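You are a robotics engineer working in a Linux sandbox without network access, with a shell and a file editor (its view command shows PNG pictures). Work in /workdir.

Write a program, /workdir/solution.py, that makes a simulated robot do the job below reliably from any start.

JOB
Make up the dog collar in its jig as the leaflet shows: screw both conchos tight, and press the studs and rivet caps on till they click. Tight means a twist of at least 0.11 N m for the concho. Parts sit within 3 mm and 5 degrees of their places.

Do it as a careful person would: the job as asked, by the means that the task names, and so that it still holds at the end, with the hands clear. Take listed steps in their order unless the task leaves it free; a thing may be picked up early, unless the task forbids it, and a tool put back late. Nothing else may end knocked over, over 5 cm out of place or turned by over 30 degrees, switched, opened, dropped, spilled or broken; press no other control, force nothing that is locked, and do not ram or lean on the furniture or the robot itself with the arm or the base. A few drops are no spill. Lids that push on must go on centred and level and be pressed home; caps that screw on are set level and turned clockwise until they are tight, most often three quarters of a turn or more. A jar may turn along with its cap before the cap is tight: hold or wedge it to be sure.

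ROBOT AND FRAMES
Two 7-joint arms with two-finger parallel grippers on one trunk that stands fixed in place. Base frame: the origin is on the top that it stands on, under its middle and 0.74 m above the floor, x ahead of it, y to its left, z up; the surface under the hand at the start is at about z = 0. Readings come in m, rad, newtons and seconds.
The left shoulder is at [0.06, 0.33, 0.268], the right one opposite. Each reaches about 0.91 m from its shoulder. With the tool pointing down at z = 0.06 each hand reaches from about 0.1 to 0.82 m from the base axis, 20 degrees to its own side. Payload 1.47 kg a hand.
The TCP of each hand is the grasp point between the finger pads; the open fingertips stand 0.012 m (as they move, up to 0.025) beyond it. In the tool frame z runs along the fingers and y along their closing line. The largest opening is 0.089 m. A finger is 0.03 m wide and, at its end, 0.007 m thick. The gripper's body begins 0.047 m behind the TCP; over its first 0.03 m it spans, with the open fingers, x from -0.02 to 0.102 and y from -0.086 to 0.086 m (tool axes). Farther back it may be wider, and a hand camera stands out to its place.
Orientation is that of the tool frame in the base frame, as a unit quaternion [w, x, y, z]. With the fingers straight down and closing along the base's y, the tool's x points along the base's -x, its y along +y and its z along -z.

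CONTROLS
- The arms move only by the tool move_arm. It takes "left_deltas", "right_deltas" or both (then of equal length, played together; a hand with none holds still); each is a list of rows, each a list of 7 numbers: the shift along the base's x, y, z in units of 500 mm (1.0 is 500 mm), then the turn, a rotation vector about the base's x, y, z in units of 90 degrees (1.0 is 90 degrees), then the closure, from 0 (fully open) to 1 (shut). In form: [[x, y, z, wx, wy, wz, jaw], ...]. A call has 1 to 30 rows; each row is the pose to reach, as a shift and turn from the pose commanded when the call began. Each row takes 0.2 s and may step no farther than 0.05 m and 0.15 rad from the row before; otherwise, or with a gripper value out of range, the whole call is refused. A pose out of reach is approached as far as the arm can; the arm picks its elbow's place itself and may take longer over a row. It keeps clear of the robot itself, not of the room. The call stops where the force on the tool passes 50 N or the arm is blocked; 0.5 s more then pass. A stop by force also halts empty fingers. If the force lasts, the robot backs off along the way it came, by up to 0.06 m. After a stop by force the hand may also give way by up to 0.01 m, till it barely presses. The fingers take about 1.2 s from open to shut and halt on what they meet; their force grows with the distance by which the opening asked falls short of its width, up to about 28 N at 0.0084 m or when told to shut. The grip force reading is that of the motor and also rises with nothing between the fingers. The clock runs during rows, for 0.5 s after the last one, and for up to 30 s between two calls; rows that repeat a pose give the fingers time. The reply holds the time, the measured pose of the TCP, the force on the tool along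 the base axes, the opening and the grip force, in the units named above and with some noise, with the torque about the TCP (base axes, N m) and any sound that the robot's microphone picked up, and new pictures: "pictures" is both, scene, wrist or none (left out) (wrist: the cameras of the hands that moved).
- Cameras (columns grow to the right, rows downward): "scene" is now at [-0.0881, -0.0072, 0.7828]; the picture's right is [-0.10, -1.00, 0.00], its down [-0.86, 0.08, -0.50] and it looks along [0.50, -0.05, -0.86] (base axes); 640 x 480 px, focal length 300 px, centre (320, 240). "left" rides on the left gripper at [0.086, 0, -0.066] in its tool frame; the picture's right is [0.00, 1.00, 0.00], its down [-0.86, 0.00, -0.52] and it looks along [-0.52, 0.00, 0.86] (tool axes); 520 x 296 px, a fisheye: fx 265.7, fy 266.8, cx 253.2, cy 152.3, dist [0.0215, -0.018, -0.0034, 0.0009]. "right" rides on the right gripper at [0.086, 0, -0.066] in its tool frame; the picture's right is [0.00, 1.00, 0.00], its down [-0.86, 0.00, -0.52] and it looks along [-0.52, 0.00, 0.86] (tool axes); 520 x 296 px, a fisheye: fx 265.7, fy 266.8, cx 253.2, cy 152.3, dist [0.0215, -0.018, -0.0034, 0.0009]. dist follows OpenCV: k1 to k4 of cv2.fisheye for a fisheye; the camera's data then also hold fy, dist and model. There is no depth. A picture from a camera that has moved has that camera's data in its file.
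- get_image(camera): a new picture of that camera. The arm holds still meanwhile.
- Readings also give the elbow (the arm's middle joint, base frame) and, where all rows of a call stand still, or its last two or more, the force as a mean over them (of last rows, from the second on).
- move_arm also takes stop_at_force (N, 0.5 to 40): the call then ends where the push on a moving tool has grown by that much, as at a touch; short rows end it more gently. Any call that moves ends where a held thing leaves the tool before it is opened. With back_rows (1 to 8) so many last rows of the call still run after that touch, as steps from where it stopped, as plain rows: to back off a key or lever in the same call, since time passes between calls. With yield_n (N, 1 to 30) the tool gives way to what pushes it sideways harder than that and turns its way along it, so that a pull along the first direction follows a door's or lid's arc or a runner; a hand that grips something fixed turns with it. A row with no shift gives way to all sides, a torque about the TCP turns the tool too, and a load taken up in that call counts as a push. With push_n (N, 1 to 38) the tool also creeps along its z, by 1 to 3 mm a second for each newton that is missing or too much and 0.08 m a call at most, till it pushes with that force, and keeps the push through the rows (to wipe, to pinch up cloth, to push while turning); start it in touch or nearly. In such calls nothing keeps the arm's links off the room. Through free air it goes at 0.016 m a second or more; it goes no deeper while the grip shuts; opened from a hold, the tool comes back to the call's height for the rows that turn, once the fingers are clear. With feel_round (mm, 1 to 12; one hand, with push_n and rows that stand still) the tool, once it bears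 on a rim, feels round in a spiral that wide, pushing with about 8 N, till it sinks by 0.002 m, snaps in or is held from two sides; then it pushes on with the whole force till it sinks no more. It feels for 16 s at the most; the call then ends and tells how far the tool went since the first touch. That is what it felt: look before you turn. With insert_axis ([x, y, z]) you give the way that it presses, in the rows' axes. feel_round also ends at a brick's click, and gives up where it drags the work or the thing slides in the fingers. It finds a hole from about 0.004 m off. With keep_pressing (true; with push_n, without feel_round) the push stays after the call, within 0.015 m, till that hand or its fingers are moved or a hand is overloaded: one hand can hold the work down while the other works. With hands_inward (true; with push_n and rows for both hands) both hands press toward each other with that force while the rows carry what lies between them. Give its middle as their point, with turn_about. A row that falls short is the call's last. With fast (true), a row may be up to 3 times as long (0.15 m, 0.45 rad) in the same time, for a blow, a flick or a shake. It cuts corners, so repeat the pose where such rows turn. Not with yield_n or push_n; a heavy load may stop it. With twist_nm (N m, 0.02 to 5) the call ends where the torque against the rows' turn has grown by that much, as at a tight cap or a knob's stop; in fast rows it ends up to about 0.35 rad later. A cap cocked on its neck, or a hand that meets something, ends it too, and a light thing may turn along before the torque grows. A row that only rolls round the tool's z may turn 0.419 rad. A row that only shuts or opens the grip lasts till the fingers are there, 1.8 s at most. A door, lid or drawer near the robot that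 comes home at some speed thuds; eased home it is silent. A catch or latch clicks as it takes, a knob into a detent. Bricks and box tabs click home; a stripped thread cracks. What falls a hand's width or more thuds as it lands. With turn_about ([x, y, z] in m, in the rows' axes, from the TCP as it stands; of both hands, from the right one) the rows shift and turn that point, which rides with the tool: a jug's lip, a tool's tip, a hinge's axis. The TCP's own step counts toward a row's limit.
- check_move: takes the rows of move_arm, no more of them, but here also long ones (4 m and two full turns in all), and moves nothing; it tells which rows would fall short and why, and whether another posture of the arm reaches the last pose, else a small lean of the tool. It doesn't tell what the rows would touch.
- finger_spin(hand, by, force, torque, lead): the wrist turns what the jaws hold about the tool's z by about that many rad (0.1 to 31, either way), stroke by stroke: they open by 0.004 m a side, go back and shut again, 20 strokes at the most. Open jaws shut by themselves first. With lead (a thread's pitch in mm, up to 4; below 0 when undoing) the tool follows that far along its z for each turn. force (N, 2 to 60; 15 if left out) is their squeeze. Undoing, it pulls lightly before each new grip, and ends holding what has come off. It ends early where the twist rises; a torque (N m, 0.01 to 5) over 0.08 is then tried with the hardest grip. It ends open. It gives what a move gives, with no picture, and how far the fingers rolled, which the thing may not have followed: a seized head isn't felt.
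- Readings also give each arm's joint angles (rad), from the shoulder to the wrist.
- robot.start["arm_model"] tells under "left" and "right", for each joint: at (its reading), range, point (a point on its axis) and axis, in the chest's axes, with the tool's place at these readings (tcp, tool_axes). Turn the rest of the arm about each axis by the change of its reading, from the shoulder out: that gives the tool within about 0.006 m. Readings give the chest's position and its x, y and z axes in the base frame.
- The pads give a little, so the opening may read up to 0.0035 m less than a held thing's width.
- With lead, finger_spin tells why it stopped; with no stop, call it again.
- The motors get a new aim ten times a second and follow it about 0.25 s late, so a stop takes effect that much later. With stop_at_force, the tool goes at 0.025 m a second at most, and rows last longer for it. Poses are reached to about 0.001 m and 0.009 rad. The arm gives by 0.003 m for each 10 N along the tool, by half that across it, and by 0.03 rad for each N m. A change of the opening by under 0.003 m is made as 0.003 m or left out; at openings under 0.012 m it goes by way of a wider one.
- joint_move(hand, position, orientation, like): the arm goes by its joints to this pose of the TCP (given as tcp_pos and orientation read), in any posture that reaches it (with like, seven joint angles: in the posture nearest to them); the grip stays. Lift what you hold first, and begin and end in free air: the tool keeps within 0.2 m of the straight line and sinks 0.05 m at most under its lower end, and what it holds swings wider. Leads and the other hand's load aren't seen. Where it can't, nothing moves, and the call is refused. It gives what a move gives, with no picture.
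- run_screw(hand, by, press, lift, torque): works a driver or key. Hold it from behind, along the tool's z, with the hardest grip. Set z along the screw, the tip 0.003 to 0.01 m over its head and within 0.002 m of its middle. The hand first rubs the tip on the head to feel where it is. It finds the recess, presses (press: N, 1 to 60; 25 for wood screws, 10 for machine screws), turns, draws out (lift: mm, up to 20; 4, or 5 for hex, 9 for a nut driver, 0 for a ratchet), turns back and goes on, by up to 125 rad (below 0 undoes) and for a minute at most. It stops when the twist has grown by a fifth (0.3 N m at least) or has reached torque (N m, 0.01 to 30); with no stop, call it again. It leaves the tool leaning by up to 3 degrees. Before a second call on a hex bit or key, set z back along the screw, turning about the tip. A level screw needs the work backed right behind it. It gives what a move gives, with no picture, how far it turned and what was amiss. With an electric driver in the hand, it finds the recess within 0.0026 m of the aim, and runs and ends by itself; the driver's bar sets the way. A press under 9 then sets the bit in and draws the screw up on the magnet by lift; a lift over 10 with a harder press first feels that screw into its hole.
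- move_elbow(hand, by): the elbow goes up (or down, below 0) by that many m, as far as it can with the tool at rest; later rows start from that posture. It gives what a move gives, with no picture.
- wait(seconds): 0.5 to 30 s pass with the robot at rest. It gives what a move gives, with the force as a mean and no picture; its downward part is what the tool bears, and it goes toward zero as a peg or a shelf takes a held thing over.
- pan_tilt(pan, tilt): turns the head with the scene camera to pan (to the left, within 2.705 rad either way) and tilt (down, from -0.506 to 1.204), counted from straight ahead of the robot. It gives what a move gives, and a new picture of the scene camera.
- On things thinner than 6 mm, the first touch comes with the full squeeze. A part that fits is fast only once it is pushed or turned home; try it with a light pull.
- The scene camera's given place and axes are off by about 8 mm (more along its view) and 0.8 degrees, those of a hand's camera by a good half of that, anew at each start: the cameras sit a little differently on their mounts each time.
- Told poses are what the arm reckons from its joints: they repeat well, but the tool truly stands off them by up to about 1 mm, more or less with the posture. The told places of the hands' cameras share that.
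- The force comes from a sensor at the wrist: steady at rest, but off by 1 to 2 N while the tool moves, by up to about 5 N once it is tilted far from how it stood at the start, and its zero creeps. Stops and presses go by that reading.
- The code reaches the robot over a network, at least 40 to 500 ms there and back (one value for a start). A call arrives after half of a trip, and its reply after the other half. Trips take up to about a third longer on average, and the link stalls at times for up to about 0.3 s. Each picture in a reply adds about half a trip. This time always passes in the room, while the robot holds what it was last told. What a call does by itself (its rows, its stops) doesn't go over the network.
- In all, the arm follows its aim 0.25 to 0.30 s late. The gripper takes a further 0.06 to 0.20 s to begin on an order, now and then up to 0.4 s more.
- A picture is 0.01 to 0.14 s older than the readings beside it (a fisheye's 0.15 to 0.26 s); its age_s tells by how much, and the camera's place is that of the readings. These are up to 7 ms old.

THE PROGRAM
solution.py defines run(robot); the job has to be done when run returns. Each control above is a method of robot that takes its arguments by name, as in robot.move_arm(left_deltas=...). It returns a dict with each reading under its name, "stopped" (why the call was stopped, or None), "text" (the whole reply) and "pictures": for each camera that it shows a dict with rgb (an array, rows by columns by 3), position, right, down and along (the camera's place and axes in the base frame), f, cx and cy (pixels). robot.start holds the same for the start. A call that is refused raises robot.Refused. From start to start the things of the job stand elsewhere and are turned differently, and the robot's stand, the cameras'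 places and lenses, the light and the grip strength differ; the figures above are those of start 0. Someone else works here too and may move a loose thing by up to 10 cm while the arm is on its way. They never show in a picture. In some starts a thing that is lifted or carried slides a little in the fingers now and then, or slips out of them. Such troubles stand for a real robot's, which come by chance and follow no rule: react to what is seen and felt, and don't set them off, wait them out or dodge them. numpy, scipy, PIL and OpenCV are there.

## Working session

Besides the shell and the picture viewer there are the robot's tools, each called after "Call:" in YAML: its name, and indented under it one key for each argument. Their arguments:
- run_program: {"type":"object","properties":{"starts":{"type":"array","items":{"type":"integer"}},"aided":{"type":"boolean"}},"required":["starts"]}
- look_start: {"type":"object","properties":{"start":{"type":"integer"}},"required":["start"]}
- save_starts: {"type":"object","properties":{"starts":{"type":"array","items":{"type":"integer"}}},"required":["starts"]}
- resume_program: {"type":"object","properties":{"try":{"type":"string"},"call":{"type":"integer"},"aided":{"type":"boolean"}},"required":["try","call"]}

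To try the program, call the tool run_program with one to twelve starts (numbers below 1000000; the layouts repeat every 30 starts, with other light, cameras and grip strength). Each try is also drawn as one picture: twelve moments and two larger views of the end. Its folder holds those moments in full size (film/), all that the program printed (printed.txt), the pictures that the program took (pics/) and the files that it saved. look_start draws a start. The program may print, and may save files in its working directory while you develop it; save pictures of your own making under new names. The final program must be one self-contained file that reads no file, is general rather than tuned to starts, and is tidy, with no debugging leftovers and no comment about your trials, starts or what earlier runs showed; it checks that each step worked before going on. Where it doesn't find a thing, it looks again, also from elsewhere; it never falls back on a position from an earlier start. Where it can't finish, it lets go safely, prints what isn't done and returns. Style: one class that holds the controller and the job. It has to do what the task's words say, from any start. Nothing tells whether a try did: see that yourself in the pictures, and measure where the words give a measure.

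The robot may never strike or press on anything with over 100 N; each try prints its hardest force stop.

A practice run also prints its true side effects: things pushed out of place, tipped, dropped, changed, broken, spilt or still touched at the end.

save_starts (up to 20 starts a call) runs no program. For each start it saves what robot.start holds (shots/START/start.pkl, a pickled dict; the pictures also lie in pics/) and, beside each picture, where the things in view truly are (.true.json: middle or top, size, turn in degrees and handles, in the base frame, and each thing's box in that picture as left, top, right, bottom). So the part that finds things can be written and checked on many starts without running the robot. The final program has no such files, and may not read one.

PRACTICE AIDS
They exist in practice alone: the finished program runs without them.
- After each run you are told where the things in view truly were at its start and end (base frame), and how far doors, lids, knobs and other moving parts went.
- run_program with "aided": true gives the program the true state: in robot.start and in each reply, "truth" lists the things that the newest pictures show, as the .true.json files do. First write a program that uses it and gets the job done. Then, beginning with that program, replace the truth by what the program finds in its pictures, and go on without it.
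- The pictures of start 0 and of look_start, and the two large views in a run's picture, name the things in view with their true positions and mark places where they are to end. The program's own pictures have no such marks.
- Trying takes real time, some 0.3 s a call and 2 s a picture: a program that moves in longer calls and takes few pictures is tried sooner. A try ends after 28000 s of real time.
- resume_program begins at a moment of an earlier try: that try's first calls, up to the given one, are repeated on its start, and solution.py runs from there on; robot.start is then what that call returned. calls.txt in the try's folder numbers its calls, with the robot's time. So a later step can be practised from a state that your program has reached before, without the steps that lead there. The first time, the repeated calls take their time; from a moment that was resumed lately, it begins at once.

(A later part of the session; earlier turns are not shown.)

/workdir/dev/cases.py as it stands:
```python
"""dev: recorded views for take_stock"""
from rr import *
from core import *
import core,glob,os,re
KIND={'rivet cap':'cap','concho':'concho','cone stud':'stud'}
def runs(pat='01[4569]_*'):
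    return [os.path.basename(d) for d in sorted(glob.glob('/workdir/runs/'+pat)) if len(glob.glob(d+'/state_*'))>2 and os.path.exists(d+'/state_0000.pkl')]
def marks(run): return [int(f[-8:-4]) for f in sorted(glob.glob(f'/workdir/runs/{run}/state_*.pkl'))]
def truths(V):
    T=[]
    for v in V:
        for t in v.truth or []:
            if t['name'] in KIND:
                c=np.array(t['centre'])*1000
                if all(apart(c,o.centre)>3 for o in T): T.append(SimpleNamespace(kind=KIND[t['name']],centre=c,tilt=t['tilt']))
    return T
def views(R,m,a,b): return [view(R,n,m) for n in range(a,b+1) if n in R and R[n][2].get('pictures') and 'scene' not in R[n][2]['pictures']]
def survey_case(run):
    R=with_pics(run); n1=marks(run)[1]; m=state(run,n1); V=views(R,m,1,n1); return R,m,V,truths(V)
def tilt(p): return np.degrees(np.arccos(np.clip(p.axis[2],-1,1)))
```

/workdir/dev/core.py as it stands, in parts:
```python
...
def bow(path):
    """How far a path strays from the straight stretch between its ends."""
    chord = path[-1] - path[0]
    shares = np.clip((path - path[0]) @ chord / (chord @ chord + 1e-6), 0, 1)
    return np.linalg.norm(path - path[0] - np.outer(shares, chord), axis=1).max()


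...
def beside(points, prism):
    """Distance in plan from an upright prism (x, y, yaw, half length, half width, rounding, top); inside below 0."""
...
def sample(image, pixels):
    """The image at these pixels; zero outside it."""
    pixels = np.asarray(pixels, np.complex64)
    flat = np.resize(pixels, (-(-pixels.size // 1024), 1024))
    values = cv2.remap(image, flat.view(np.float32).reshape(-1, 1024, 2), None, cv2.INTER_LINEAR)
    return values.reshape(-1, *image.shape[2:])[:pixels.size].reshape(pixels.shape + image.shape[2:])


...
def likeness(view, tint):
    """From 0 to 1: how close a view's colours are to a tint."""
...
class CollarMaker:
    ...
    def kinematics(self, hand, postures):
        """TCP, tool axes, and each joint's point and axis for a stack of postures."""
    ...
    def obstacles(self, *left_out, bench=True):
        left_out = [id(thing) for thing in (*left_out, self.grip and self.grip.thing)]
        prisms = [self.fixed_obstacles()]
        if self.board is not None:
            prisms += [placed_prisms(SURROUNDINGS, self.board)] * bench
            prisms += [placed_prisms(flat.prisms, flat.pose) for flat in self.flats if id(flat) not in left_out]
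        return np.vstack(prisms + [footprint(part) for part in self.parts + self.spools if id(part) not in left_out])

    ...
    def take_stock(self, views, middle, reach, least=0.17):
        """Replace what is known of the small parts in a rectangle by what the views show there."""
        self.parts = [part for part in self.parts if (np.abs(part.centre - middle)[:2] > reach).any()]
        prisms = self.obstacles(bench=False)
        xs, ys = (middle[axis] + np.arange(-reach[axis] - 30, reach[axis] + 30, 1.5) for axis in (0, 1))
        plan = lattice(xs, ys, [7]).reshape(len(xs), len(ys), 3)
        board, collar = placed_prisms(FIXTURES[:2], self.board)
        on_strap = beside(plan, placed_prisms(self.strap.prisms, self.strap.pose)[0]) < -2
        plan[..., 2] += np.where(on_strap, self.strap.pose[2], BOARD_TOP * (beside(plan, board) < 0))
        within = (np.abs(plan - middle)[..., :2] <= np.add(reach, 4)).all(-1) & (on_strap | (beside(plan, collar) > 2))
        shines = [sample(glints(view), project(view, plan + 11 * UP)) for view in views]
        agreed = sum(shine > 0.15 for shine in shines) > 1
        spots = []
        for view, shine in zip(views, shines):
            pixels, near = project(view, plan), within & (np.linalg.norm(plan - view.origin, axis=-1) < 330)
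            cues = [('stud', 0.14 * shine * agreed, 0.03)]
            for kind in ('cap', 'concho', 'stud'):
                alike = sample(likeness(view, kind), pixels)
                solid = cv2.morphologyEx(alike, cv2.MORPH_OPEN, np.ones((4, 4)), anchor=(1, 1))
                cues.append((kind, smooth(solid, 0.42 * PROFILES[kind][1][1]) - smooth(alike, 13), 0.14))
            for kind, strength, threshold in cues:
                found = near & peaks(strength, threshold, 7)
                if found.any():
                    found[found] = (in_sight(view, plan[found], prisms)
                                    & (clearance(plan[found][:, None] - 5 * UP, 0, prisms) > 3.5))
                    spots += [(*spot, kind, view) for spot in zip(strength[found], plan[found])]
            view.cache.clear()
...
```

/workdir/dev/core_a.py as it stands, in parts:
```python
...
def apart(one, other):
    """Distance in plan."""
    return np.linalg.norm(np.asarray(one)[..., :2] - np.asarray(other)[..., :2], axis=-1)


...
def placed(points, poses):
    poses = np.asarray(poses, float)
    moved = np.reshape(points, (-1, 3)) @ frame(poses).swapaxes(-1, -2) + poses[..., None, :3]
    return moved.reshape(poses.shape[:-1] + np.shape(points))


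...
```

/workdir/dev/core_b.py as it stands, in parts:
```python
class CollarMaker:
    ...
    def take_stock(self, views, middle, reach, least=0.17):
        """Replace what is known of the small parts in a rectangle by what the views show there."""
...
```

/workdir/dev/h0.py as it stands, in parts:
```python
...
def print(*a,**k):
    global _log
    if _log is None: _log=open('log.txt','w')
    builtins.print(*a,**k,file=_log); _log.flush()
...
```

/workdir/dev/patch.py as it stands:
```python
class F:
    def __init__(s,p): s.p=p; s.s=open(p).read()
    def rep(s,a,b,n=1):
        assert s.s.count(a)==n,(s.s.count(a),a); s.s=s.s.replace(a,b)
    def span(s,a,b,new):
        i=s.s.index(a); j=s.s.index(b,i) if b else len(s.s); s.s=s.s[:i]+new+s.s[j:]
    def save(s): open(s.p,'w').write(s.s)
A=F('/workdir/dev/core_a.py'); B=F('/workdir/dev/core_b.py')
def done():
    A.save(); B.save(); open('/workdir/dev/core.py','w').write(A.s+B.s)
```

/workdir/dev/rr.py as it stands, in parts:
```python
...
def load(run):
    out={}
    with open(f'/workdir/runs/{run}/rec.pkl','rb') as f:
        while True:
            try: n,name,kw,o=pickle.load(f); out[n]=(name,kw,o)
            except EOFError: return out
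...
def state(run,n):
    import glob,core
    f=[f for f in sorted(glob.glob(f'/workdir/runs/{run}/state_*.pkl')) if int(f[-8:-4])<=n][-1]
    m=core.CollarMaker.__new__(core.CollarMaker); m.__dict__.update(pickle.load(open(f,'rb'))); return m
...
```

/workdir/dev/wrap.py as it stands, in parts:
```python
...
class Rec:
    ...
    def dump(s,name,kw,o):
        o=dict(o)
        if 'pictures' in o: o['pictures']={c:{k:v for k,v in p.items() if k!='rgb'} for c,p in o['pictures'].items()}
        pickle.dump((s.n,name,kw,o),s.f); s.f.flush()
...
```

```bash
cd /workdir; cat dev/stock.py; dev/py -c "
import pickle; L=pickle.load(open('layouts.pkl','rb')); print(type(L),len(L)); k=list(L)[0]; print(k, str(L[k])[:600])"; ls runs/034_start226 | grep -v state_; ls runs/032_start213
```

```text
"""dev: survey recall: stock.py module run..."""
from cases import *
import importlib,time
mod=importlib.import_module(sys.argv[1])
for run in (sys.argv[2:] or runs()):
    R,m,V,T=survey_case(run); m.__class__=mod.CollarMaker; m.parts=[]; m.grip=None
    t=time.process_time(); m.take_stock(V,placed([50,0,0],m.board),(240,480)); t=time.process_time()-t
    out=[]
    for tr in T:
        p=min(m.parts,key=lambda p:apart(p.centre,tr.centre))
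        if apart(p.centre,tr.centre)>5 or p.kind!=tr.kind: out.append(f'MISS {tr.kind} {tr.centre} t{tr.tilt} near {p.kind} {apart(p.centre,tr.centre):.0f}')
        elif p.quality<0.3 or (tr.tilt<10 and tr.kind=='stud'): out.append(f'{p.kind} t{tr.tilt}/{tilt(p):.0f} q{p.quality:.2f}')
    for p in m.parts:
        if min(apart(p.centre,tr.centre) for tr in T)>5: out.append(f'GHOST {p.kind} {p.centre} t{tilt(p):.0f} q{p.quality:.2f}')
    print(run,len(T),f'{t:.0f}s',' | '.join(out),flush=True)
<class 'dict'> 30
0 [{'name': 'tan face strap', 'centre': [0.363, -0.055, 0.024], 'size': [0.4, 0.033, 0.004], 'yaw': -90.0, 'tilt': 0, 'foot_top_z': [0.022, 0.026], 'box': [241, 42, 485, 90]}, {'name': 'brass collar plate', 'centre': [0.288, 0.02, 0.022], 'size': [0.072, 0.022, 0.002], 'yaw': -90.0, 'tilt': 0, 'foot_top_z': [0.021, 0.023], 'box': [410, 6, 456, 33]}, {'name': 'red rosette', 'centre': [0.288, -0.155, 0.023], 'size': [0.036, 0.036, 0.003], 'yaw': -90.0, 'tilt': 0, 'foot_top_z': [0.021, 0.024], 'box': [305, -16, 337, 15]}, {'name': 'red rosette', 'centre': [0.288, -0.215, 0.023], 'size': [0.036, 0.0
calls.txt
core_used.txt
film
film.png
log.txt
pics
printed.txt
rec.pkl
solution.py
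calls.txt
film
film.png
pics
printed.txt
solution.py
```

```bash
cd /workdir; cat dev/cases.py; cp dev/core.py dev/core_old.py; cat > dev/p_tmp.py <<'E'
from patch import *
B.rep("""        self.parts = [part for part in self.parts if (np.abs(part.centre - middle)[:2] > reach).any()]
        prisms = self.obstacles(bench=False)
""","""        outside = [(np.abs(part.centre - middle)[:2] > reach).any() for part in self.parts]
        spots = [(0, part.centre, part.kind, view) for part in compress(self.parts, np.logical_not(outside))
                 for view in views if part.quality > 0.35]
        self.parts = list(compress(self.parts, outside))
        prisms = self.obstacles(bench=False)
""")
B.rep("BOARD_TOP * (beside(plan, board) < 0))","BOARD_TOP * (beside(plan, board) < 4))")
B.rep("""> 1
        spots = []
""","""> 1
""")
B.rep("""                alike = sample(likeness(view, kind), pixels)
""","""                alike = cv2.morphologyEx(sample(likeness(view, kind), pixels), cv2.MORPH_CLOSE, np.ones((3, 3)))
""")
done()
E
dev/py p_tmp.py
```

```text
"""dev: recorded views for take_stock"""
from rr import *
from core import *
import core,glob,os,re
KIND={'rivet cap':'cap','concho':'concho','cone stud':'stud'}
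def runs(pat='01[4569]_*'):
    return [os.path.basename(d) for d in sorted(glob.glob('/workdir/runs/'+pat)) if len(glob.glob(d+'/state_*'))>2 and os.path.exists(d+'/state_0000.pkl')]
def marks(run): return [int(f[-8:-4]) for f in sorted(glob.glob(f'/workdir/runs/{run}/state_*.pkl'))]
def truths(V):
    T=[]
    for v in V:
        for t in v.truth or []:
            if t['name'] in KIND:
                c=np.array(t['centre'])*1000
                if all(apart(c,o.centre)>3 for o in T): T.append(SimpleNamespace(kind=KIND[t['name']],centre=c,tilt=t['tilt']))
    return T
def views(R,m,a,b): return [view(R,n,m) for n in range(a,b+1) if n in R and R[n][2].get('pictures') and 'scene' not in R[n][2]['pictures']]
def survey_case(run):
    R=with_pics(run); n1=marks(run)[1]; m=state(run,n1); V=views(R,m,1,n1); return R,m,V,truths(V)
def tilt(p): return np.degrees(np.arccos(np.clip(p.axis[2],-1,1)))
```

```bash
cd /workdir; cat > dev/stock.py <<'E'
"""dev: survey recall: stock.py module pattern..."""
from cases import *
import importlib,time
mod=importlib.import_module(sys.argv[1]); L=pickle.load(open('layouts.pkl','rb'))
for run in sum((runs(p) for p in sys.argv[2:]),[]):
    R,m,V,T=survey_case(run); m.__class__=mod.CollarMaker; m.parts=[]; m.grip=None
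    T=[SimpleNamespace(kind=KIND[t['name']],centre=np.array(t['centre'])*1000,tilt=t['tilt']) for t in L[int(run.split('start')[1])%30] if t['name'] in KIND]
    t=time.process_time(); m.take_stock(V,placed([50,0,0],m.board),(240,480)); t=time.process_time()-t
    out=[]
    for tr in T:
        p=min(m.parts,key=lambda p:apart(p.centre,tr.centre))
        if apart(p.centre,tr.centre)>5 or p.kind!=tr.kind: out.append(f'MISS {tr.kind} {tr.centre[:2].round()} t{tr.tilt}')
    for p in m.parts:
        if min(apart(p.centre,tr.centre) for tr in T)>5: out.append(f'GHOST {p.kind} {p.centre[:2].round()} q{p.quality:.2f}')
    print(run[4:],len(T),f'{t:.0f}s',' | '.join(out),flush=True)
E
(dev/py stock.py core_old '034_*' '030_*' > dev/d1.txt 2>&1 &) ; timeout 570 dev/py stock.py core '034_*' '030_*' > dev/d2.txt 2>&1; paste -d'\n' dev/d1.txt dev/d2.txt
```

```text
start220 10 55s 
start220 10 59s 
start221 10 54s 
start221 10 52s 
start222 10 64s 
start222 10 69s 
start223 10 62s 
start223 10 79s 
start224 10 46s 
start224 10 46s 
start225 10 42s GHOST stud [231. 156.] q0.21
start225 10 41s GHOST stud [231. 156.] q0.21
start226 10 49s GHOST stud [ 276. -269.] q0.17
start226 10 59s GHOST stud [ 276. -269.] q0.17
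start227 10 52s 
start227 10 56s 
start228 10 61s 
start228 10 63s 
start229 10 58s 
```

```bash
cd /workdir; (dev/py stock.py core '034_start229' '034_start243' '030_*' >> dev/d2.txt 2>&1 &) ; awk '/^== 6[12]/{f=1} f' runs/034_start243/log.txt | grep -v "^    fit\|register" | cut -c1-200 | head -70; dev/py - <<'E'
from rr import *
np.set_printoptions(precision=2,suppress=True,linewidth=200)
R=load('034_start243')
for n in range(640,712):
    name,kw,o=R[n]
    if name=='joint_move': print(n,kw['hand'][0],(np.array(kw['position'])*1000).round(),np.array(kw['like']),'REF' if 'refused' in o else np.array(o['right_joint angles']))
E
```

```text
== 627 t=1607 cpu=180 fasten stud on post 10
 examined 633 <stud [ 223.8 -449.6    7.2] tilt 87 az 154 q 0.40 d 0.29> 
!! SETBACK 633 fasten fetch take_part take_part plan_part choose no hand can get there
== 634 t=1630 cpu=185 fasten stud on post 10
 examined 640 <stud [ 224.1 -449.8    6.9] tilt 89 az 155 q 0.35 d 0.33> 
 NUDGE 640 <stud [ 224.1 -449.8    6.9] tilt 89 az 155 q 0.35 d 0.33>
 nudged 649 [ 232.2 -437.8   87.7] <stud [ 228.  -440.6    6.9] tilt 89 az 155 q 0.35 d 0.33>
== 649 t=1676 cpu=192 fasten stud on post 10
 examined 657 <stud [ 227.9 -440.9    6.9] tilt 90 az 157 q 0.36 d 0.38> 
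 closed 665 right aim [ 222.5 -434.8   27.6] at [ 222.2 -434.7   27.6] x [-0.78, 0.62, -0.09] width 14.0 for 13.6
 holds [-6.6  0.  21.4] [1.0, -0.0, -0.1] direct False margin 5.0
   REFUSED 668 joint_move it found no way there; nothing moved
   REFUSED 669 joint_move it found no way there; nothing moved
   REFUSED 670 joint_move it found no way there; nothing moved
   REFUSED 671 joint_move it found no way there; nothing moved
   REFUSED 673 joint_move it found no way there; nothing moved
!! SETBACK 673 fasten set_down travel no clear route for the right arm
   REFUSED 674 joint_move it found no way there; nothing moved
   REFUSED 675 joint_move it found no way there; nothing moved
   REFUSED 676 joint_move it found no way there; nothing moved
   REFUSED 677 joint_move it found no way there; nothing moved
   REFUSED 678 joint_move it found no way there; nothing moved
   REFUSED 679 joint_move it found no way there; nothing moved
   REFUSED 680 joint_move it found no way there; nothing moved
   REFUSED 681 joint_move it found no way there; nothing moved
   REFUSED 682 joint_move it found no way there; nothing moved
   REFUSED 684 joint_move it found no way there; nothing moved
   REFUSED 685 joint_move it found no way there; nothing moved
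   REFUSED 686 joint_move it found no way there; nothing moved
   REFUSED 687 joint_move it found no way there; nothing moved
   REFUSED 688 joint_move it found no way there; nothing moved
   REFUSED 689 joint_move it found no way there; nothing moved
 let go 691 at [ 439.7 -407.6   28.8] lean -47 <stud [ 459.8 -408.3    8. ] tilt 131 az -176 q 0.36 d 0.38> F [0.8, -0.6, 1.8]
== 692 t=1776 cpu=222 fasten stud on post 10
 examined 702 <stud [ 485.1 -407.9    9.2] tilt 1 az 171 q 0.31 d 0.00> 
 closed 708 right aim [ 484.8 -407.9   26.5] at [ 484.8 -407.7   27. ] x [-0.93, -0.37, 0.0] width 14.0 for 13.6
 holds [ 0.1  0.  17.8] [0.0, 0.0, -1.0] direct False margin 9.0
 let go 715 at [375.1 -47.4  39. ] lean -0 <stud [375.1 -47.5  20. ] tilt 0 az -83 q 0.31 d 0.00> F [0.3, 0.5, 0.6]
== 717 t=1835 cpu=228 fasten stud on post 10
 examined 723 <stud [375.5 -46.8  21. ] tilt 0 az -133 q 0.47 d 0.18> 
 closed 733 left aim [375.1 -47.2  38.4] at [375.2 -47.1  38.3] x [0.47, 0.88, 0.0] width 14.0 for 13.6
 holds [-0.1  0.  17.3] [0.0, 0.0, -1.0] direct True margin 9.0
 gauged 739 0.2
 felt 741 True calls 2 aim [ 210.4 -208.5   47. ] at [ 210.3 -209.    47.5] entered<50.3 grip [ 0.   0.  17.5]
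 let go 742 at [ 210.3 -209.    47.5] lean -0 <stud [ 210.3 -209.1   33.3] tilt 0 az 82 q 0.47 d 0.18> F [0.2, 0.3, -1.3]
 pressed 753 True covered True  [0.2 0.5 8.5] [ 0.   0.1 10.8] [ 0.3  0.6 16.2] [ 0.   0.8 19.7] [ 1.3 -1.8 21.6]
END 756 1919.6 231.812915467
641 r [ 326. -478.  141.] [-0.51 -0.65  0.    2.95  0.    0.6  -2.57] [-0.47 -0.65 -0.04  2.95 -0.05  0.6  -2.53]
642 r [ 223. -460.  134.] [-0.28 -0.24 -0.33  2.57  3.03 -0.8  -1.71] [-0.25 -0.24 -0.35  2.58  3.02 -0.8  -1.69]
643 r [ 223. -460.   89.] [-0.11 -0.13 -0.51  2.62  3.03 -0.64 -1.71] [-0.13 -0.13 -0.5   2.62  3.04 -0.64 -1.72]
650 r [ 232. -438.  133.] [-0.19 -0.26 -0.31  2.59  3.03 -0.8  -1.59] [-0.13 -0.26 -0.35  2.6   3.01 -0.8  -1.56]
651 r [ 320. -489.  141.] [-0.55 -0.65  0.    2.95  0.    0.6  -1.07] [-0.54 -0.65 -0.01  2.95 -0.02  0.6  -1.06]
652 r [ 283. -466.   80.] [-0.55 -0.46  0.    2.95  0.    0.64 -1.07] [-0.53 -0.46 -0.02  2.96 -0.02  0.64 -1.05]
654 r [ 254. -496.   80.] [-0.71 -0.49  0.    2.97  0.    0.65  1.39] [-0.72 -0.49  0.01  2.98  0.01  0.65  1.38]
656 r [ 289. -446.   80.] [-0.47 -0.48 -0.    2.97  0.    0.65 -2.56] [-0.43 -0.48 -0.04  2.97 -0.04  0.65 -2.54]
658 r [ 331. -468.  141.] [-0.47 -0.65  0.    2.95  0.    0.6  -2.54] [-0.46 -0.65 -0.01  2.95 -0.02  0.61 -2.52]
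659 r [ 222. -435.  140.] [-0.34 -0.39 -0.16  2.68  3.03 -0.77  0.25] [-0.3  -0.4  -0.18  2.68  3.02 -0.77  0.28]
660 r [ 222. -435.   78.] [-0.33 -0.23 -0.18  2.75  3.03 -0.53  0.25] [-0.28 -0.23 -0.22  2.75  3.02 -0.53  0.28]
667 r [ 222. -435.  140.] [-0.34 -0.4  -0.16  2.68  3.03 -0.77  0.25] [-0.3  -0.4  -0.18  2.68  3.02 -0.77  0.27]
668 r [ 315. -495.  141.] [-0.57 -0.65  0.    2.95  0.    0.6   0.28] REF
669 r [ 479. -338.  249.] [ 0.16 -0.55 -0.09  2.77  1.48  0.13  1.5 ] REF
670 r [ 463. -351.  223.] [ 0.25 -0.53 -0.09  2.82  1.48 -0.07  1.5 ] REF
671 r [ 469. -423.  249.] [-0.05 -0.55 -0.09  2.77  1.48  0.13  1.5 ] REF
672 r [ 440. -407.  204.] [ 0.13 -0.49 -0.09  2.76  1.97 -0.12  1.12] [ 0.13 -0.49 -0.09  2.76  1.96 -0.13  1.13]
673 r [350. -92. 200.] [ 0.56 -0.57 -0.    2.83  0.92  0.53  1.97] REF
674 r [344. -18. 130.] [ 1.23  0.49  0.    1.89 -0.72  1.6   2.59] REF
675 r [330. -18. 300.] [ 1.29  0.24 -0.    1.75 -0.73  1.92  2.36] REF
676 r [404.  -7. 140.] [ 0.63  0.05 -0.    2.32  0.61  0.7   1.9 ] REF
677 r [350.  -7. 200.] [ 0.7  -0.2   0.    2.41  0.52  0.81  2.08] REF
678 r [ 270. -186.  156.] [ 0.6  -0.7   0.    2.85  0.    1.    2.65] REF
679 r [365. -68. 130.] [ 1.19  0.25  0.    2.26 -0.95  1.37  2.55] REF
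680 r [330. -68. 300.] [ 1.31 -0.08  0.    2.15 -0.86  1.71  2.27] REF
681 r [390. -59. 130.] [ 0.6  -0.08  0.    2.49  0.46  0.62  1.92] REF
682 r [350. -59. 200.] [ 0.64 -0.33 -0.    2.51  0.36  0.81  2.09] REF
683 r [ 440. -407.  204.] [ 0.05 -0.5  -0.    2.81  1.78 -0.09  1.34] [ 0.05 -0.5   0.    2.8   1.8  -0.09  1.32]
684 r [365. -68. 130.] [ 1.19  0.25  0.    2.26 -0.95  1.37  2.55] REF
685 r [364.  16. 130.] [ 1.1   0.86  0.    1.24 -0.45  2.    2.69] REF
686 r [451.  32. 165.] [ 0.57  0.23 -0.    2.02  0.68  0.91  2.03] REF
687 r [330.  16. 300.] [ 1.16  0.68  0.    1.07 -0.5   2.34  2.57] REF
688 r [350.  32. 200.] [ 0.71 -0.08 -0.    2.31  0.68  0.86  2.15] REF
689 r [330.  -4. 300.] [ 0.63 -0.32  0.    2.26  0.57  1.13  2.29] REF
693 r [ 439. -407.  130.] [-0.16 -0.26  0.    2.72  2.71  0.15  0.27] [-0.18 -0.27  0.04  2.72  2.7   0.15  0.29]
694 r [ 486. -464.  125.] [-0.3   0.07 -0.    2.28  0.    0.79 -1.35] [-0.27  0.07 -0.04  2.28  0.01  0.79 -1.36]
695 r [ 486. -464.   80.] [-0.3   0.16  0.    2.32  0.    0.66 -1.35] [-0.27  0.16 -0.04  2.32  0.01  0.67 -1.36]
697 r [ 410. -443.   80.] [-0.31 -0.07 -0.    2.6   0.    0.61 -1.88] [-0.28 -0.07 -0.03  2.6  -0.    0.61 -1.88]
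699 r [ 434. -464.   80.] [-0.34  0.02  0.    2.5   0.    0.62  0.7 ] [-0.32  0.02 -0.02  2.5   0.    0.63  0.7 ]
701 r [ 455. -426.   80.] [-0.24  0.05 -0.    2.47  0.    0.63  2.38] [-0.22  0.05 -0.01  2.46 -0.    0.63  2.38]
703 r [ 485. -408.   77.] [-0.18  0.13 -0.    2.37  0.    0.64  2.59] [-0.18  0.13  0.    2.37 -0.    0.65  2.59]
710 r [ 485. -408.  121.] [-0.18  0.03  0.    2.34 -0.    0.78  2.59] [-0.17  0.03 -0.01  2.34 -0.    0.78  2.58]
711 r [ 472. -214.  140.] [ 0.28 -0.02  0.    2.33 -0.    0.83  2.31] [ 0.06 -0.02  0.21  2.33  0.    0.83  2.31]
```

```bash
cd /workdir; cat > dev/t_held.py <<'E'
from rr import *
from core import *
import glob,os
np.set_printoptions(precision=2,suppress=True,linewidth=200)
rows=[]
for d in sorted(glob.glob('/workdir/runs/0[123]*')):
    run=os.path.basename(d)
    if not os.path.exists(d+'/rec.pkl') or run<'019' or not glob.glob(d+'/state_*'): continue
    try: R=load(run); m=state(run,10**4)
    except Exception as e: continue
    last=None
    for n in sorted(R):
        name,kw,o=R[n]
        if name=='joint_move' and last is not None:
            h=kw['hand']; q0=np.array(last[h+'_joint angles']); q1=np.array(kw['like'])
            p,a,_,_=m.kinematics(h,np.linspace(q0,q1,30)); t=np.degrees(np.arccos(-a[:,2,2]))
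            held=4<last[h+'_width']*1000<80 and last[h+'_gripper_force']>8
            rows.append((run,n,held,'refused' in o,t[0],t[-1],t.max(),bow(p),p[:,2].min()-p[[0,-1],2].min(),abs(q1[4]-q0[4]),q0,q1,0 if 'refused' in o else o['time']-last['time']))
        if 'refused' not in o: last=o
pickle.dump(rows,open('held.pkl','wb'))
for held in (0,1):
  for ref in (0,1):
    X=np.array([r[4:10] for r in rows if r[2]==held and r[3]==ref]); 
    if len(X): print('held',held,'refused',ref,len(X)); print('  extra tilt',np.percentile(X[:,2]-X[:,:2].max(1),[0,10,50,90,99,100]),'bow',np.percentile(X[:,3],[0,10,50,90,99,100]),'dq5',np.percentile(X[:,5],[0,10,50,90,99,100]))
print('held, accepted, big tilt')
for r in sorted([r for r in rows if r[2] and not r[3]],key=lambda r:-(r[6]-max(r[4:6])))[:14]: print(r[0],r[1],np.round(r[4:10],1),r[10],r[11],round(r[12],1))
print('refused')
seen={}
for r in rows:
    if r[3] and seen.setdefault(r[0],0)<7: seen[r[0]]+=1; print(r[0],r[1],int(r[2]),np.round(r[4:10],1),r[10],r[11])
E
dev/py t_held.py
```

```text
held 0 refused 0 9341
  extra tilt [nan nan nan nan nan nan] bow [  0.     0.39   3.71  81.08 200.9  353.48] dq5 [0.   0.   0.01 0.13 0.65 3.08]
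held 0 refused 1 19
  extra tilt [nan nan nan nan nan nan] bow [ 0.06  0.11  5.67 45.11 49.68 49.84] dq5 [0.01 0.01 0.56 1.09 1.11 1.12]
held 1 refused 0 1380
  extra tilt [nan nan nan nan nan nan] bow [  0.01   2.24  10.47  23.96  67.91 133.08] dq5 [0.   0.   0.02 0.61 0.98 1.66]
held 1 refused 1 60
  extra tilt [nan nan nan nan nan nan] bow [  2.25  32.06 105.77 142.58 189.63 195.67] dq5 [0.01 0.57 0.77 2.34 2.96 3.02]
held, accepted, big tilt
031_start183 604 [42.  40.5 47.1 61.9  0.   1. ] [ 0.14 -0.33 -0.05  2.74  2.01  0.01  1.36] [ 0.62 -0.45  0.    2.74  1.04  0.55  2.05] 2.4
019_start76 543 [68.  68.  68.   0.6  0.   0. ] [ 1.01  0.91 -0.04  1.27 -0.58  1.99  2.6 ] [ 0.98  1.   -0.    1.25 -0.59  1.94  2.66] 1.0
019_start102 51 [0.1 nan nan 4.2 0.  0. ] [ 0.52  0.09  0.06  2.43 -0.01  0.63 -1.  ] [ 0.77 -0.12 -0.    2.7   0.    0.55 -0.8 ] 1.4
019_start102 70 [0.2 nan nan 2.8 0.  0. ] [ 0.8   0.09  0.03  2.46 -0.    0.6   0.83] [ 0.87 -0.19 -0.    2.81  0.    0.52  0.87] 1.2
021_start133 650 [0.2 0.2 0.2 0.5 0.  0. ] [ 0.96  0.45 -0.01  1.9   0.01  0.8  -0.44] [ 0.95  0.38 -0.    1.87  0.    0.9  -0.44] 1.4
019_start102 98 [20.  37.  37.  14.8  0.   0. ] [ 0.78  0.32 -0.01  2.2  -0.6   0.43  1.29] [ 0.88  0.51  0.    1.72 -0.56  1.32  1.89] 3.4
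019_start102 99 [37.  68.  68.   7.5  0.   0. ] [ 0.89  0.51 -0.01  1.72 -0.56  1.32  1.88] [ 0.97  0.98  0.    1.28 -0.59  1.93  2.66] 1.7
019_start102 118 [ 0.1  nan  nan 28.5  0.   0. ] [ 0.78  0.74  0.03  1.44 -0.02  0.95 -1.24] [ 0.92 -0.18  0.    2.74  0.    0.58 -0.65] 2.4
019_start102 148 [ nan  nan  nan 11.6  0.   0. ] [ 0.64  0.18  0.    2.29 -0.    0.67  1.68] [ 0.82 -0.31 -0.    2.86  0.    0.59  2.39] 1.8
019_start102 175 [ 0.1  nan  nan 19.8  0.   0. ] [ 0.42 -0.27  0.    2.82  0.    0.58  1.99] [ 1.03  0.03 -0.    2.54  0.    0.58  2.6 ] 2.3
019_start102 199 [ 0.1  nan  nan 23.   0.   0. ] [ 0.37  0.2   0.02  2.32 -0.    0.63 -2.48] [ 1.02 -0.02  0.    2.56  0.    0.6  -0.55] 3.1
019_start102 226 [nan nan nan 5.7 0.  0.1] [ 1.09  0.81  0.07  1.31 -0.06  1.03 -1.97] [ 1.2   0.49  0.    1.87  0.    0.78 -1.94] 1.5
019_start102 251 [ 0.1  0.1  0.2 26.3  0.   0. ] [-0.52 -0.36  0.02  2.93  0.02  0.56  1.08] [-0.5  -0.62  0.    2.39  0.    1.37  1.09] 2.2
019_start102 253 [ nan  nan  nan 72.3  0.   0. ] [-0.52 -0.62  0.02  2.39  0.01  1.38  1.08] [ 0.62 -0.17 -0.    2.73  0.    0.57  2.19] 3.0
refused
019_start102 252 1 [   nan    nan    nan  183.6 -179.7    0.9] [-0.52 -0.62  0.02  2.39  0.01  1.38  1.08] [-0.84  1.41  2.37  2.27 -0.87  2.02  0.09]
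019_start71 249 1 [   0.2    nan    nan  185.4 -180.8    0.7] [-0.15 -0.72  0.01  2.44  0.01  1.42  2.33] [-1.23  1.09  2.36  2.32 -0.68  1.72 -0.2 ]
019_start87 241 0 [ 0.1  nan  nan 49.   0.   0.6] [ 1.44  1.34 -2.4   2.35  0.78  1.94 -2.91] [ 1.82  1.96 -1.81  2.98  1.4   1.99 -2.89]
020_start122 190 0 [ 0.1  nan  nan 44.2  0.   0.6] [ 1.44  1.34 -2.41  2.35  0.77  1.93 -0.33] [ 1.76  1.96 -1.86  2.95  1.36  2.01 -0.35]
020_start122 279 0 [ 0.2  nan  nan 49.8  0.   0.7] [-2.02  1.19  2.42  2.37 -0.68  1.78  0.48] [-2.09  1.96  1.86  2.93 -1.37  2.01  0.68]
020_start122 295 1 [  0.3   0.3  17.8 138.7   0.    0.6] [ 1.11  1.35  0.85  0.45 -0.82  1.5  -2.98] [-0.2   0.23  1.6   1.82 -0.24  1.34 -2.95]
020_start122 296 1 [  0.3   0.3  17.8 138.7   0.    0.6] [ 1.11  1.35  0.85  0.45 -0.82  1.5  -2.98] [-0.2   0.23  1.6   1.82 -0.24  1.34 -2.95]
020_start122 298 1 [  0.2   0.2  18.1 140.9   0.    0.6] [ 1.13  1.34  0.84  0.41 -0.81  1.52 -3.  ] [-0.2   0.24  1.61  1.82 -0.24  1.34 -2.95]
020_start122 299 1 [  0.2   0.2  18.1 140.9   0.    0.6] [ 1.13  1.34  0.84  0.41 -0.81  1.52 -3.  ] [-0.2   0.24  1.61  1.82 -0.24  1.34 -2.95]
020_start122 300 1 [  0.2   0.2  18.1 140.9   0.    0.6] [ 1.13  1.34  0.84  0.41 -0.81  1.52 -3.  ] [-0.2   0.24  1.61  1.82 -0.24  1.34 -2.95]
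021_start127 624 1 [  0.1   nan   nan  45.3 -20.6   0.7] [ 0.84  0.3   0.05  2.12 -0.02  0.72 -1.26] [ 0.59  0.86  1.03  1.53 -0.77  1.2  -2.95]
021_start127 626 1 [  0.1   nan   nan  40.4 -38.3   0.8] [ 0.83  0.23  0.06  2.09 -0.02  0.83 -1.27] [ 0.59  0.86  1.03  1.53 -0.77  1.2  -2.95]
021_start127 628 1 [ 6.1  nan  nan 31.7 -1.8  0.7] [ 1.13  0.32  0.05  1.69 -0.06  1.23 -2.34] [ 0.64  0.88  0.92  1.57 -0.76  1.09 -2.95]
021_start127 630 1 [ 0.1  nan  nan 35.1 -3.8  0.8] [ 1.03  0.07 -0.1   2.04  0.01  1.03 -1.24] [ 0.64  0.88  0.92  1.57 -0.76  1.09 -2.95]
021_start127 651 1 [  0.2   nan   nan  42.3 -39.2   0.8] [ 0.88  0.17  0.03  2.17 -0.    0.81  0.29] [ 0.59  0.86  1.03  1.53 -0.77  1.2  -2.95]
021_start127 653 1 [ 6.4  nan  nan 34.9 -3.9  0.7] [ 1.22  0.29 -0.03  1.74 -0.04  1.22 -1.57] [ 0.64  0.88  0.92  1.57 -0.76  1.08 -2.95]
021_start127 655 1 [ 0.2  nan  nan 34.1 -3.1  0.8] [ 1.01  0.05 -0.09  2.06  0.01  1.03  0.28] [ 0.64  0.88  0.92  1.57 -0.76  1.08 -2.95]
021_start133 651 1 [  0.1   nan   nan  46.9 -43.8   0.8] [ 0.95  0.38 -0.    1.87  0.    0.9  -0.44] [ 0.59  0.86  1.03  1.53 -0.77  1.2  -2.95]
021_start133 653 1 [ 6.4  nan  nan 32.7 -2.2  0.7] [ 1.15  0.4   0.06  1.58 -0.05  1.27 -1.91] [ 0.64  0.88  0.92  1.57 -0.76  1.08 -2.95]
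021_start133 655 1 [ 0.4  nan  nan 33.  -2.1  0.8] [ 0.98  0.23  0.02  1.83  0.    1.08 -0.4 ] [ 0.64  0.88  0.92  1.57 -0.76  1.08 -2.95]
021_start133 656 1 [ 0.4  nan  nan 33.  -2.1  0.8] [ 0.98  0.23  0.02  1.83  0.    1.08 -0.4 ] [ 0.64  0.88  0.92  1.57 -0.76  1.08 -2.95]
021_start133 677 1 [  0.2   nan   nan  43.2 -39.1   0.7] [ 0.93  0.32  0.06  1.96 -0.03  0.86 -2.24] [ 0.59  0.86  1.03  1.53 -0.77  1.2  -2.95]
021_start133 679 1 [ 6.1  nan  nan 30.8 -2.   0.7] [ 1.17  0.37  0.06  1.62 -0.06  1.25 -2.82] [ 0.64  0.88  0.92  1.57 -0.76  1.09 -2.95]
021_start133 681 1 [ 0.3  nan  nan 32.1 -1.8  0.8] [ 0.97  0.21  0.02  1.86 -0.01  1.06 -2.26] [ 0.64  0.88  0.92  1.57 -0.76  1.09 -2.95]
021_start135 526 1 [ 5.  29.8 29.8  8.   0.   0.3] [1.24 1.28 0.07 0.45 0.01 1.44 1.29] [ 1.25  1.06  0.    0.72 -0.24  1.82  1.91]
021_start135 527 1 [  5.   60.   60.   32.8 -16.3   0.6] [1.24 1.28 0.07 0.45 0.01 1.44 1.29] [ 1.22  0.89  0.    1.23 -0.56  1.92  2.6 ]
021_start152 352 1 [  0.1   nan   nan 105.7   0.    0.6] [ 1.1   1.31  0.83  0.48 -0.79  1.49 -2.97] [ 0.11  0.18  0.99  2.26 -0.21  0.8  -2.95]
021_start152 353 1 [ 0.1  5.2  9.5 73.6  0.   0.4] [ 1.1   1.31  0.83  0.48 -0.79  1.49 -2.97] [ 0.4   0.45  1.02  1.8  -0.41  1.04 -2.95]
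021_start152 554 1 [ nan  nan  nan 19.  -0.3  0.1] [ 1.3   0.23 -0.47  2.26  0.17  0.68  2.96] [ 0.12 -0.04  1.05  2.58  0.07  0.59  2.95]
029_start120 438 0 [24.1 47.3 47.3  7.2  0.   0.6] [ 1.2   0.43  0.01  1.82 -0.52  0.97  0.26] [ 1.32  0.57  0.    1.82 -1.11  0.93  2.16]
029_start120 439 0 [24.1 47.3 47.3  5.4 -2.   0.5] [ 1.2   0.43  0.01  1.82 -0.52  0.97  0.26] [ 1.33  0.51 -0.    1.83 -1.07  0.96  2.1 ]
029_start120 441 0 [ 0.1 47.3 47.3 24.4 -1.2  1.1] [ 1.04  0.4   0.04  1.84 -0.02  0.91 -1.52] [ 1.32  0.57  0.    1.82 -1.11  0.93  2.16]
029_start120 443 0 [  0.2  47.3  47.3  17.6 -14.3   1. ] [ 1.04  0.4   0.04  1.84 -0.02  0.91 -1.52] [ 1.33  0.51 -0.    1.83 -1.07  0.96  2.1 ]
029_start120 454 0 [  nan  47.3   nan  16.2 -14.6   1.1] [ 1.08  0.41 -0.01  1.92  0.01  0.81  2.11] [ 1.32  0.57  0.    1.82 -1.11  0.94  2.16]
029_start120 456 0 [23.7 47.3 47.3  7.4  0.   0.6] [ 1.21  0.41 -0.    1.84 -0.51  0.96  2.08] [ 1.32  0.57  0.    1.82 -1.11  0.94  2.16]
029_start120 457 0 [23.7 47.3 47.3  5.7 -2.2  0.6] [ 1.21  0.41 -0.    1.84 -0.51  0.96  2.08] [ 1.33  0.51 -0.    1.83 -1.07  0.96  2.1 ]
029_start139 504 0 [nan nan nan 0.2 0.  0. ] [ 1.22  0.46  0.02  1.58 -0.01  1.1   1.23] [ 1.29  0.42 -0.    1.64 -0.    1.09 -1.86]
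029_start139 505 0 [nan nan nan 0.1 0.  0. ] [ 1.22  0.46  0.02  1.58 -0.01  1.1   1.23] [ 1.26  0.44  0.    1.61 -0.    1.1  -0.31]
029_start139 506 0 [nan nan nan 0.2 0.  0. ] [ 1.22  0.46  0.02  1.58 -0.01  1.1   1.23] [ 1.29  0.42  0.    1.64 -0.    1.09 -1.86]
029_start139 508 0 [0.2 nan nan 0.2 0.  0. ] [ 1.22  0.45  0.02  1.58 -0.01  1.1   1.24] [ 1.29  0.42 -0.    1.64 -0.    1.09 -1.86]
033_start213 688 1 [  5.2  53.5  53.5 114.9  -1.2   1.5] [-0.24 -0.4  -0.25  2.68  3.02 -0.77  0.02] [ 0.17 -0.55 -0.11  2.77  1.49  0.13  1.36]
033_start213 691 1 [47.3 37.2 50.2 68.9  0.   1. ] [ 0.17 -0.47 -0.09  2.74  1.93 -0.12  0.97] [ 0.62 -0.53  0.    2.8   0.88  0.49  1.88]
033_start213 693 1 [  5.3  53.5  53.5 104.7  -1.2   1.5] [-0.24 -0.41 -0.24  2.68  3.02 -0.77  0.03] [-0.04 -0.55 -0.11  2.77  1.49  0.13  1.36]
033_start213 694 1 [  5.3  69.3  69.3 129.8  -0.4   1.1] [-0.24 -0.41 -0.24  2.68  3.02 -0.77  0.03] [ 0.02 -0.22 -0.12  2.39  1.91  0.5  -1.15]
033_start213 696 1 [  5.2  69.4  69.4 129.1  -0.4   1.1] [-0.24 -0.41 -0.24  2.68  3.02 -0.77  0.03] [-0.   -0.22 -0.1   2.39  1.92  0.5  -1.16]
034_start229 283 1 [0.2 nan nan 2.2 0.  0. ] [ 1.25  0.6   0.02  1.5  -0.01  1.04  0.84] [ 1.31  0.52  0.    1.79 -0.    0.84 -0.26]
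034_start243 668 1 [  5.1  13.9  49.  142.5  -1.5   3. ] [-0.3  -0.4  -0.18  2.68  3.02 -0.77  0.27] [-0.57 -0.65  0.    2.95  0.    0.6   0.28]
034_start243 669 1 [  5.1  53.2  53.3 116.   -0.8   1.5] [-0.3  -0.4  -0.18  2.68  3.02 -0.77  0.27] [ 0.16 -0.55 -0.09  2.77  1.48  0.13  1.5 ]
034_start243 670 1 [  5.1  49.   49.  101.5  -1.5   1.5] [-0.3  -0.4  -0.18  2.68  3.02 -0.77  0.27] [ 0.25 -0.53 -0.09  2.82  1.48 -0.07  1.5 ]
034_start243 671 1 [  5.1  53.2  53.3 105.9  -0.8   1.5] [-0.3  -0.4  -0.18  2.68  3.02 -0.77  0.27] [-0.05 -0.55 -0.09  2.77  1.48  0.13  1.5 ]
034_start243 673 1 [47.1 38.5 50.9 71.3  0.   1. ] [ 0.13 -0.49 -0.09  2.76  1.96 -0.13  1.13] [ 0.56 -0.57 -0.    2.83  0.92  0.53  1.97]
034_start243 674 1 [ 47.1  60.   60.  142.  -35.1   2.7] [ 0.13 -0.49 -0.09  2.76  1.96 -0.13  1.13] [ 1.23  0.49  0.    1.89 -0.72  1.6   2.59]
034_start243 675 1 [ 47.1  60.   60.  141.4   0.    2.7] [ 0.13 -0.49 -0.09  2.76  1.96 -0.13  1.13] [ 1.29  0.24 -0.    1.75 -0.73  1.92  2.36]/workdir/dev/t_held.py:16: RuntimeWarning: invalid value encountered in arccos
  p,a,_,_=m.kinematics(h,np.linspace(q0,q1,30)); t=np.degrees(np.arccos(-a[:,2,2]))
```

```bash
cd /workdir; cat > dev/t_held2.py <<'E'
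from rr import *
from core import *
from scipy.spatial.transform import Slerp
np.set_printoptions(precision=2,suppress=True,linewidth=200)
rows=pickle.load(open('held.pkl','rb')); m=state('034_start243',700)
out=[]
def ang(a,b): return np.degrees(np.arccos(np.clip((a*b).sum(-1),-1,1)))
for r in rows:
    if not r[2]: continue
    p,a,_,_=m.kinematics('right',np.linspace(r[10],r[11],30)); g=a[:,2,:]
    s=Slerp([0,1],Rotation.from_matrix(a[[0,-1]]))(np.linspace(0,1,30)).as_matrix()
    d0,d1=ang(g,g[0]),ang(g,g[-1])
    out.append((r[0],r[1],r[3],ang(g[0],g[-1]),np.minimum(d0,d1).max(),(d0+d1).max()-d0[-1],d0.max()-d0[-1],ang(g,s[:,2,:]).max(),ang(a[:,:,2],s[:,:,2]).max(),r[7],r[12]))
print('run n ref | total  minDist excessSum excess0 slerpG slerpZ bow time')
acc=[o for o in out if not o[2]]
print(np.percentile(np.array([o[3:] for o in acc]),[50,90,99,100],axis=0))
for o in sorted(acc,key=lambda o:-o[5])[:8]: print(o[:3],np.round(o[3:],1))
print()
for o in out:
    if o[2] and o[0]>'022' or o[2] and '122' in o[0] or o[2] and '152' in o[0]: print(o[:3],np.round(o[3:],1))
E
dev/py t_held2.py
```

```text
run n ref | total  minDist excessSum excess0 slerpG slerpZ bow time
[[  0.2    0.2    0.12   0.     0.21   0.21  10.47   2.3 ]
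 [ 47.88  24.28   3.32   0.11   5.91   6.62  23.96   4.3 ]
 [ 72.89  44.31  24.63   0.73  27.71  26.07  67.91   6.72]
 [104.24  51.25  37.63  16.45  35.26  34.84 133.08  30.1 ]]
('019_start76', 542, False) [58.  39.8 37.6  0.  35.3 34.  35.1  4.8]
('034_start224', 484, False) [72.9 50.9 35.9  0.  31.9 32.4 54.4  7.4]
('021_start134', 449, False) [73.  49.7 34.6  0.  32.1 32.4 42.   7.3]
('021_start152', 479, False) [68.2 46.3 33.9  0.  30.  30.3  7.9  7.6]
('019_start76', 488, False) [68.  46.6 33.1  0.  30.7 30.2 34.4  7.4]
('030_start206', 521, False) [ 1.9 16.4 32.9 16.4 17.4 17.4 26.8  5.3]
('030_start202', 598, False) [73.1 48.4 32.5  0.  35.1 34.8 57.7  7.4]
('030_start201', 596, False) [68.4 44.8 30.1  0.  29.6 31.1 35.6  4.4]

('020_start122', 295, True) [  0.   17.9  35.7  17.9  17.9  17.9 138.7   0. ]
('020_start122', 296, True) [  0.   17.9  35.7  17.9  17.9  17.9 138.7   0. ]
('020_start122', 298, True) [  0.   18.1  36.2  18.1  18.1  18.1 140.9   0. ]
('020_start122', 299, True) [  0.   18.1  36.2  18.1  18.1  18.1 140.9   0. ]
('020_start122', 300, True) [  0.   18.1  36.2  18.1  18.1  18.1 140.9   0. ]
('020_start122', 301, True) [  0.   18.1  36.2  18.1  18.1  18.1 140.9   0. ]
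('020_start122', 302, True) [  0.   18.1  36.2  18.1  18.1  18.1 140.9   0. ]
('020_start122', 303, True) [ 0.2  5.4 10.7  5.3  5.5  5.5 57.9  0. ]
('020_start122', 326, True) [  0.2  38.7  77.2  38.5  38.6  38.7 195.7   0. ]
('020_start122', 329, True) [ 43.6  39.8  52.1   0.   36.3  39.1 141.    0. ]
('020_start122', 472, True) [68.1 48.9 44.8  0.  37.2 39.3  7.6  0. ]
('021_start152', 352, True) [  0.   10.2  20.5  10.2  10.3  10.3 105.7   0. ]
('021_start152', 353, True) [ 5.1  4.8  9.1  4.3  6.8  6.9 73.6  0. ]
('021_start152', 554, True) [ 0.   5.5 11.   5.5  5.5  5.5 19.   0. ]
('033_start213', 688, True) [ 48.3  25.4   3.    0.1  16.8  19.7 114.9   0. ]
('033_start213', 691, True) [17.7  9.7  4.6  0.   9.3  9.4 68.9  0. ]
('033_start213', 693, True) [ 48.3  25.3   3.    0.1  15.7  18.7 104.7   0. ]
('033_start213', 694, True) [ 72.1  45.8  20.1   0.    2.3   2.3 129.8   0. ]
('033_start213', 696, True) [ 72.2  46.   20.2   0.    2.4   2.4 129.1   0. ]
('034_start229', 283, True) [0.2 0.1 0.  0.  0.  0.  2.2 0. ]
('034_start243', 668, True) [ 18.8  48.4  78.5  29.7  39.5  39.4 142.5   0. ]
('034_start243', 669, True) [ 48.1  24.1   2.    0.1  16.4  19.1 116.    0. ]
('034_start243', 670, True) [ 44.   22.8   1.6   0.   14.   16.1 101.5   0. ]
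('034_start243', 671, True) [ 48.1  24.1   2.    0.1  15.4  18.1 105.9   0. ]
('034_start243', 673, True) [16.1  9.2  5.5  0.   9.6  9.7 71.3  0. ]
('034_start243', 674, True) [107.   54.7   5.4   0.   54.4  57.5 142.    0. ]
('034_start243', 675, True) [107.   54.8  12.3   0.   54.9  62.5 141.4   0. ]
('034_start243', 676, True) [ 28.1  13.6   4.    0.   12.9  13.1 107.    0. ]
('034_start243', 677, True) [ 28.1  14.1   8.    0.   16.4  17.1 117.3   0. ]
('034_start243', 678, True) [ 47.6  25.   11.1   0.   25.1  28.7 143.4   0. ]
('034_start243', 679, True) [107.   53.1   3.7   0.   50.9  53.6 109.7   0. ]
('034_start243', 680, True) [107.   52.9  10.1   0.   52.5  60.3 123.6   0. ]
('034_start243', 681, True) [30.4 15.   3.6  0.  11.8 12.2 97.5  0. ]
('034_start243', 682, True) [ 30.4  15.1   8.7   0.   16.9  18.1 112.9   0. ]
('034_start243', 684, True) [106.9  53.2   1.8   0.   49.5  51.4  93.4   0. ]
('034_start243', 685, True) [106.9  58.   10.    0.   55.7  58.4 165.2   0. ]
('034_start243', 686, True) [ 32.4  16.5   3.6   0.   14.4  14.7 106.3   0. ]
('034_start243', 687, True) [106.9  55.7  14.6   0.   56.4  62.3 165.3   0. ]
('034_start243', 688, True) [ 32.4  17.1   4.4   0.   15.1  15.5 110.9   0. ]
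('034_start243', 689, True) [ 32.4  18.7  11.4   0.   20.8  21.6 123.2   0. ]
```

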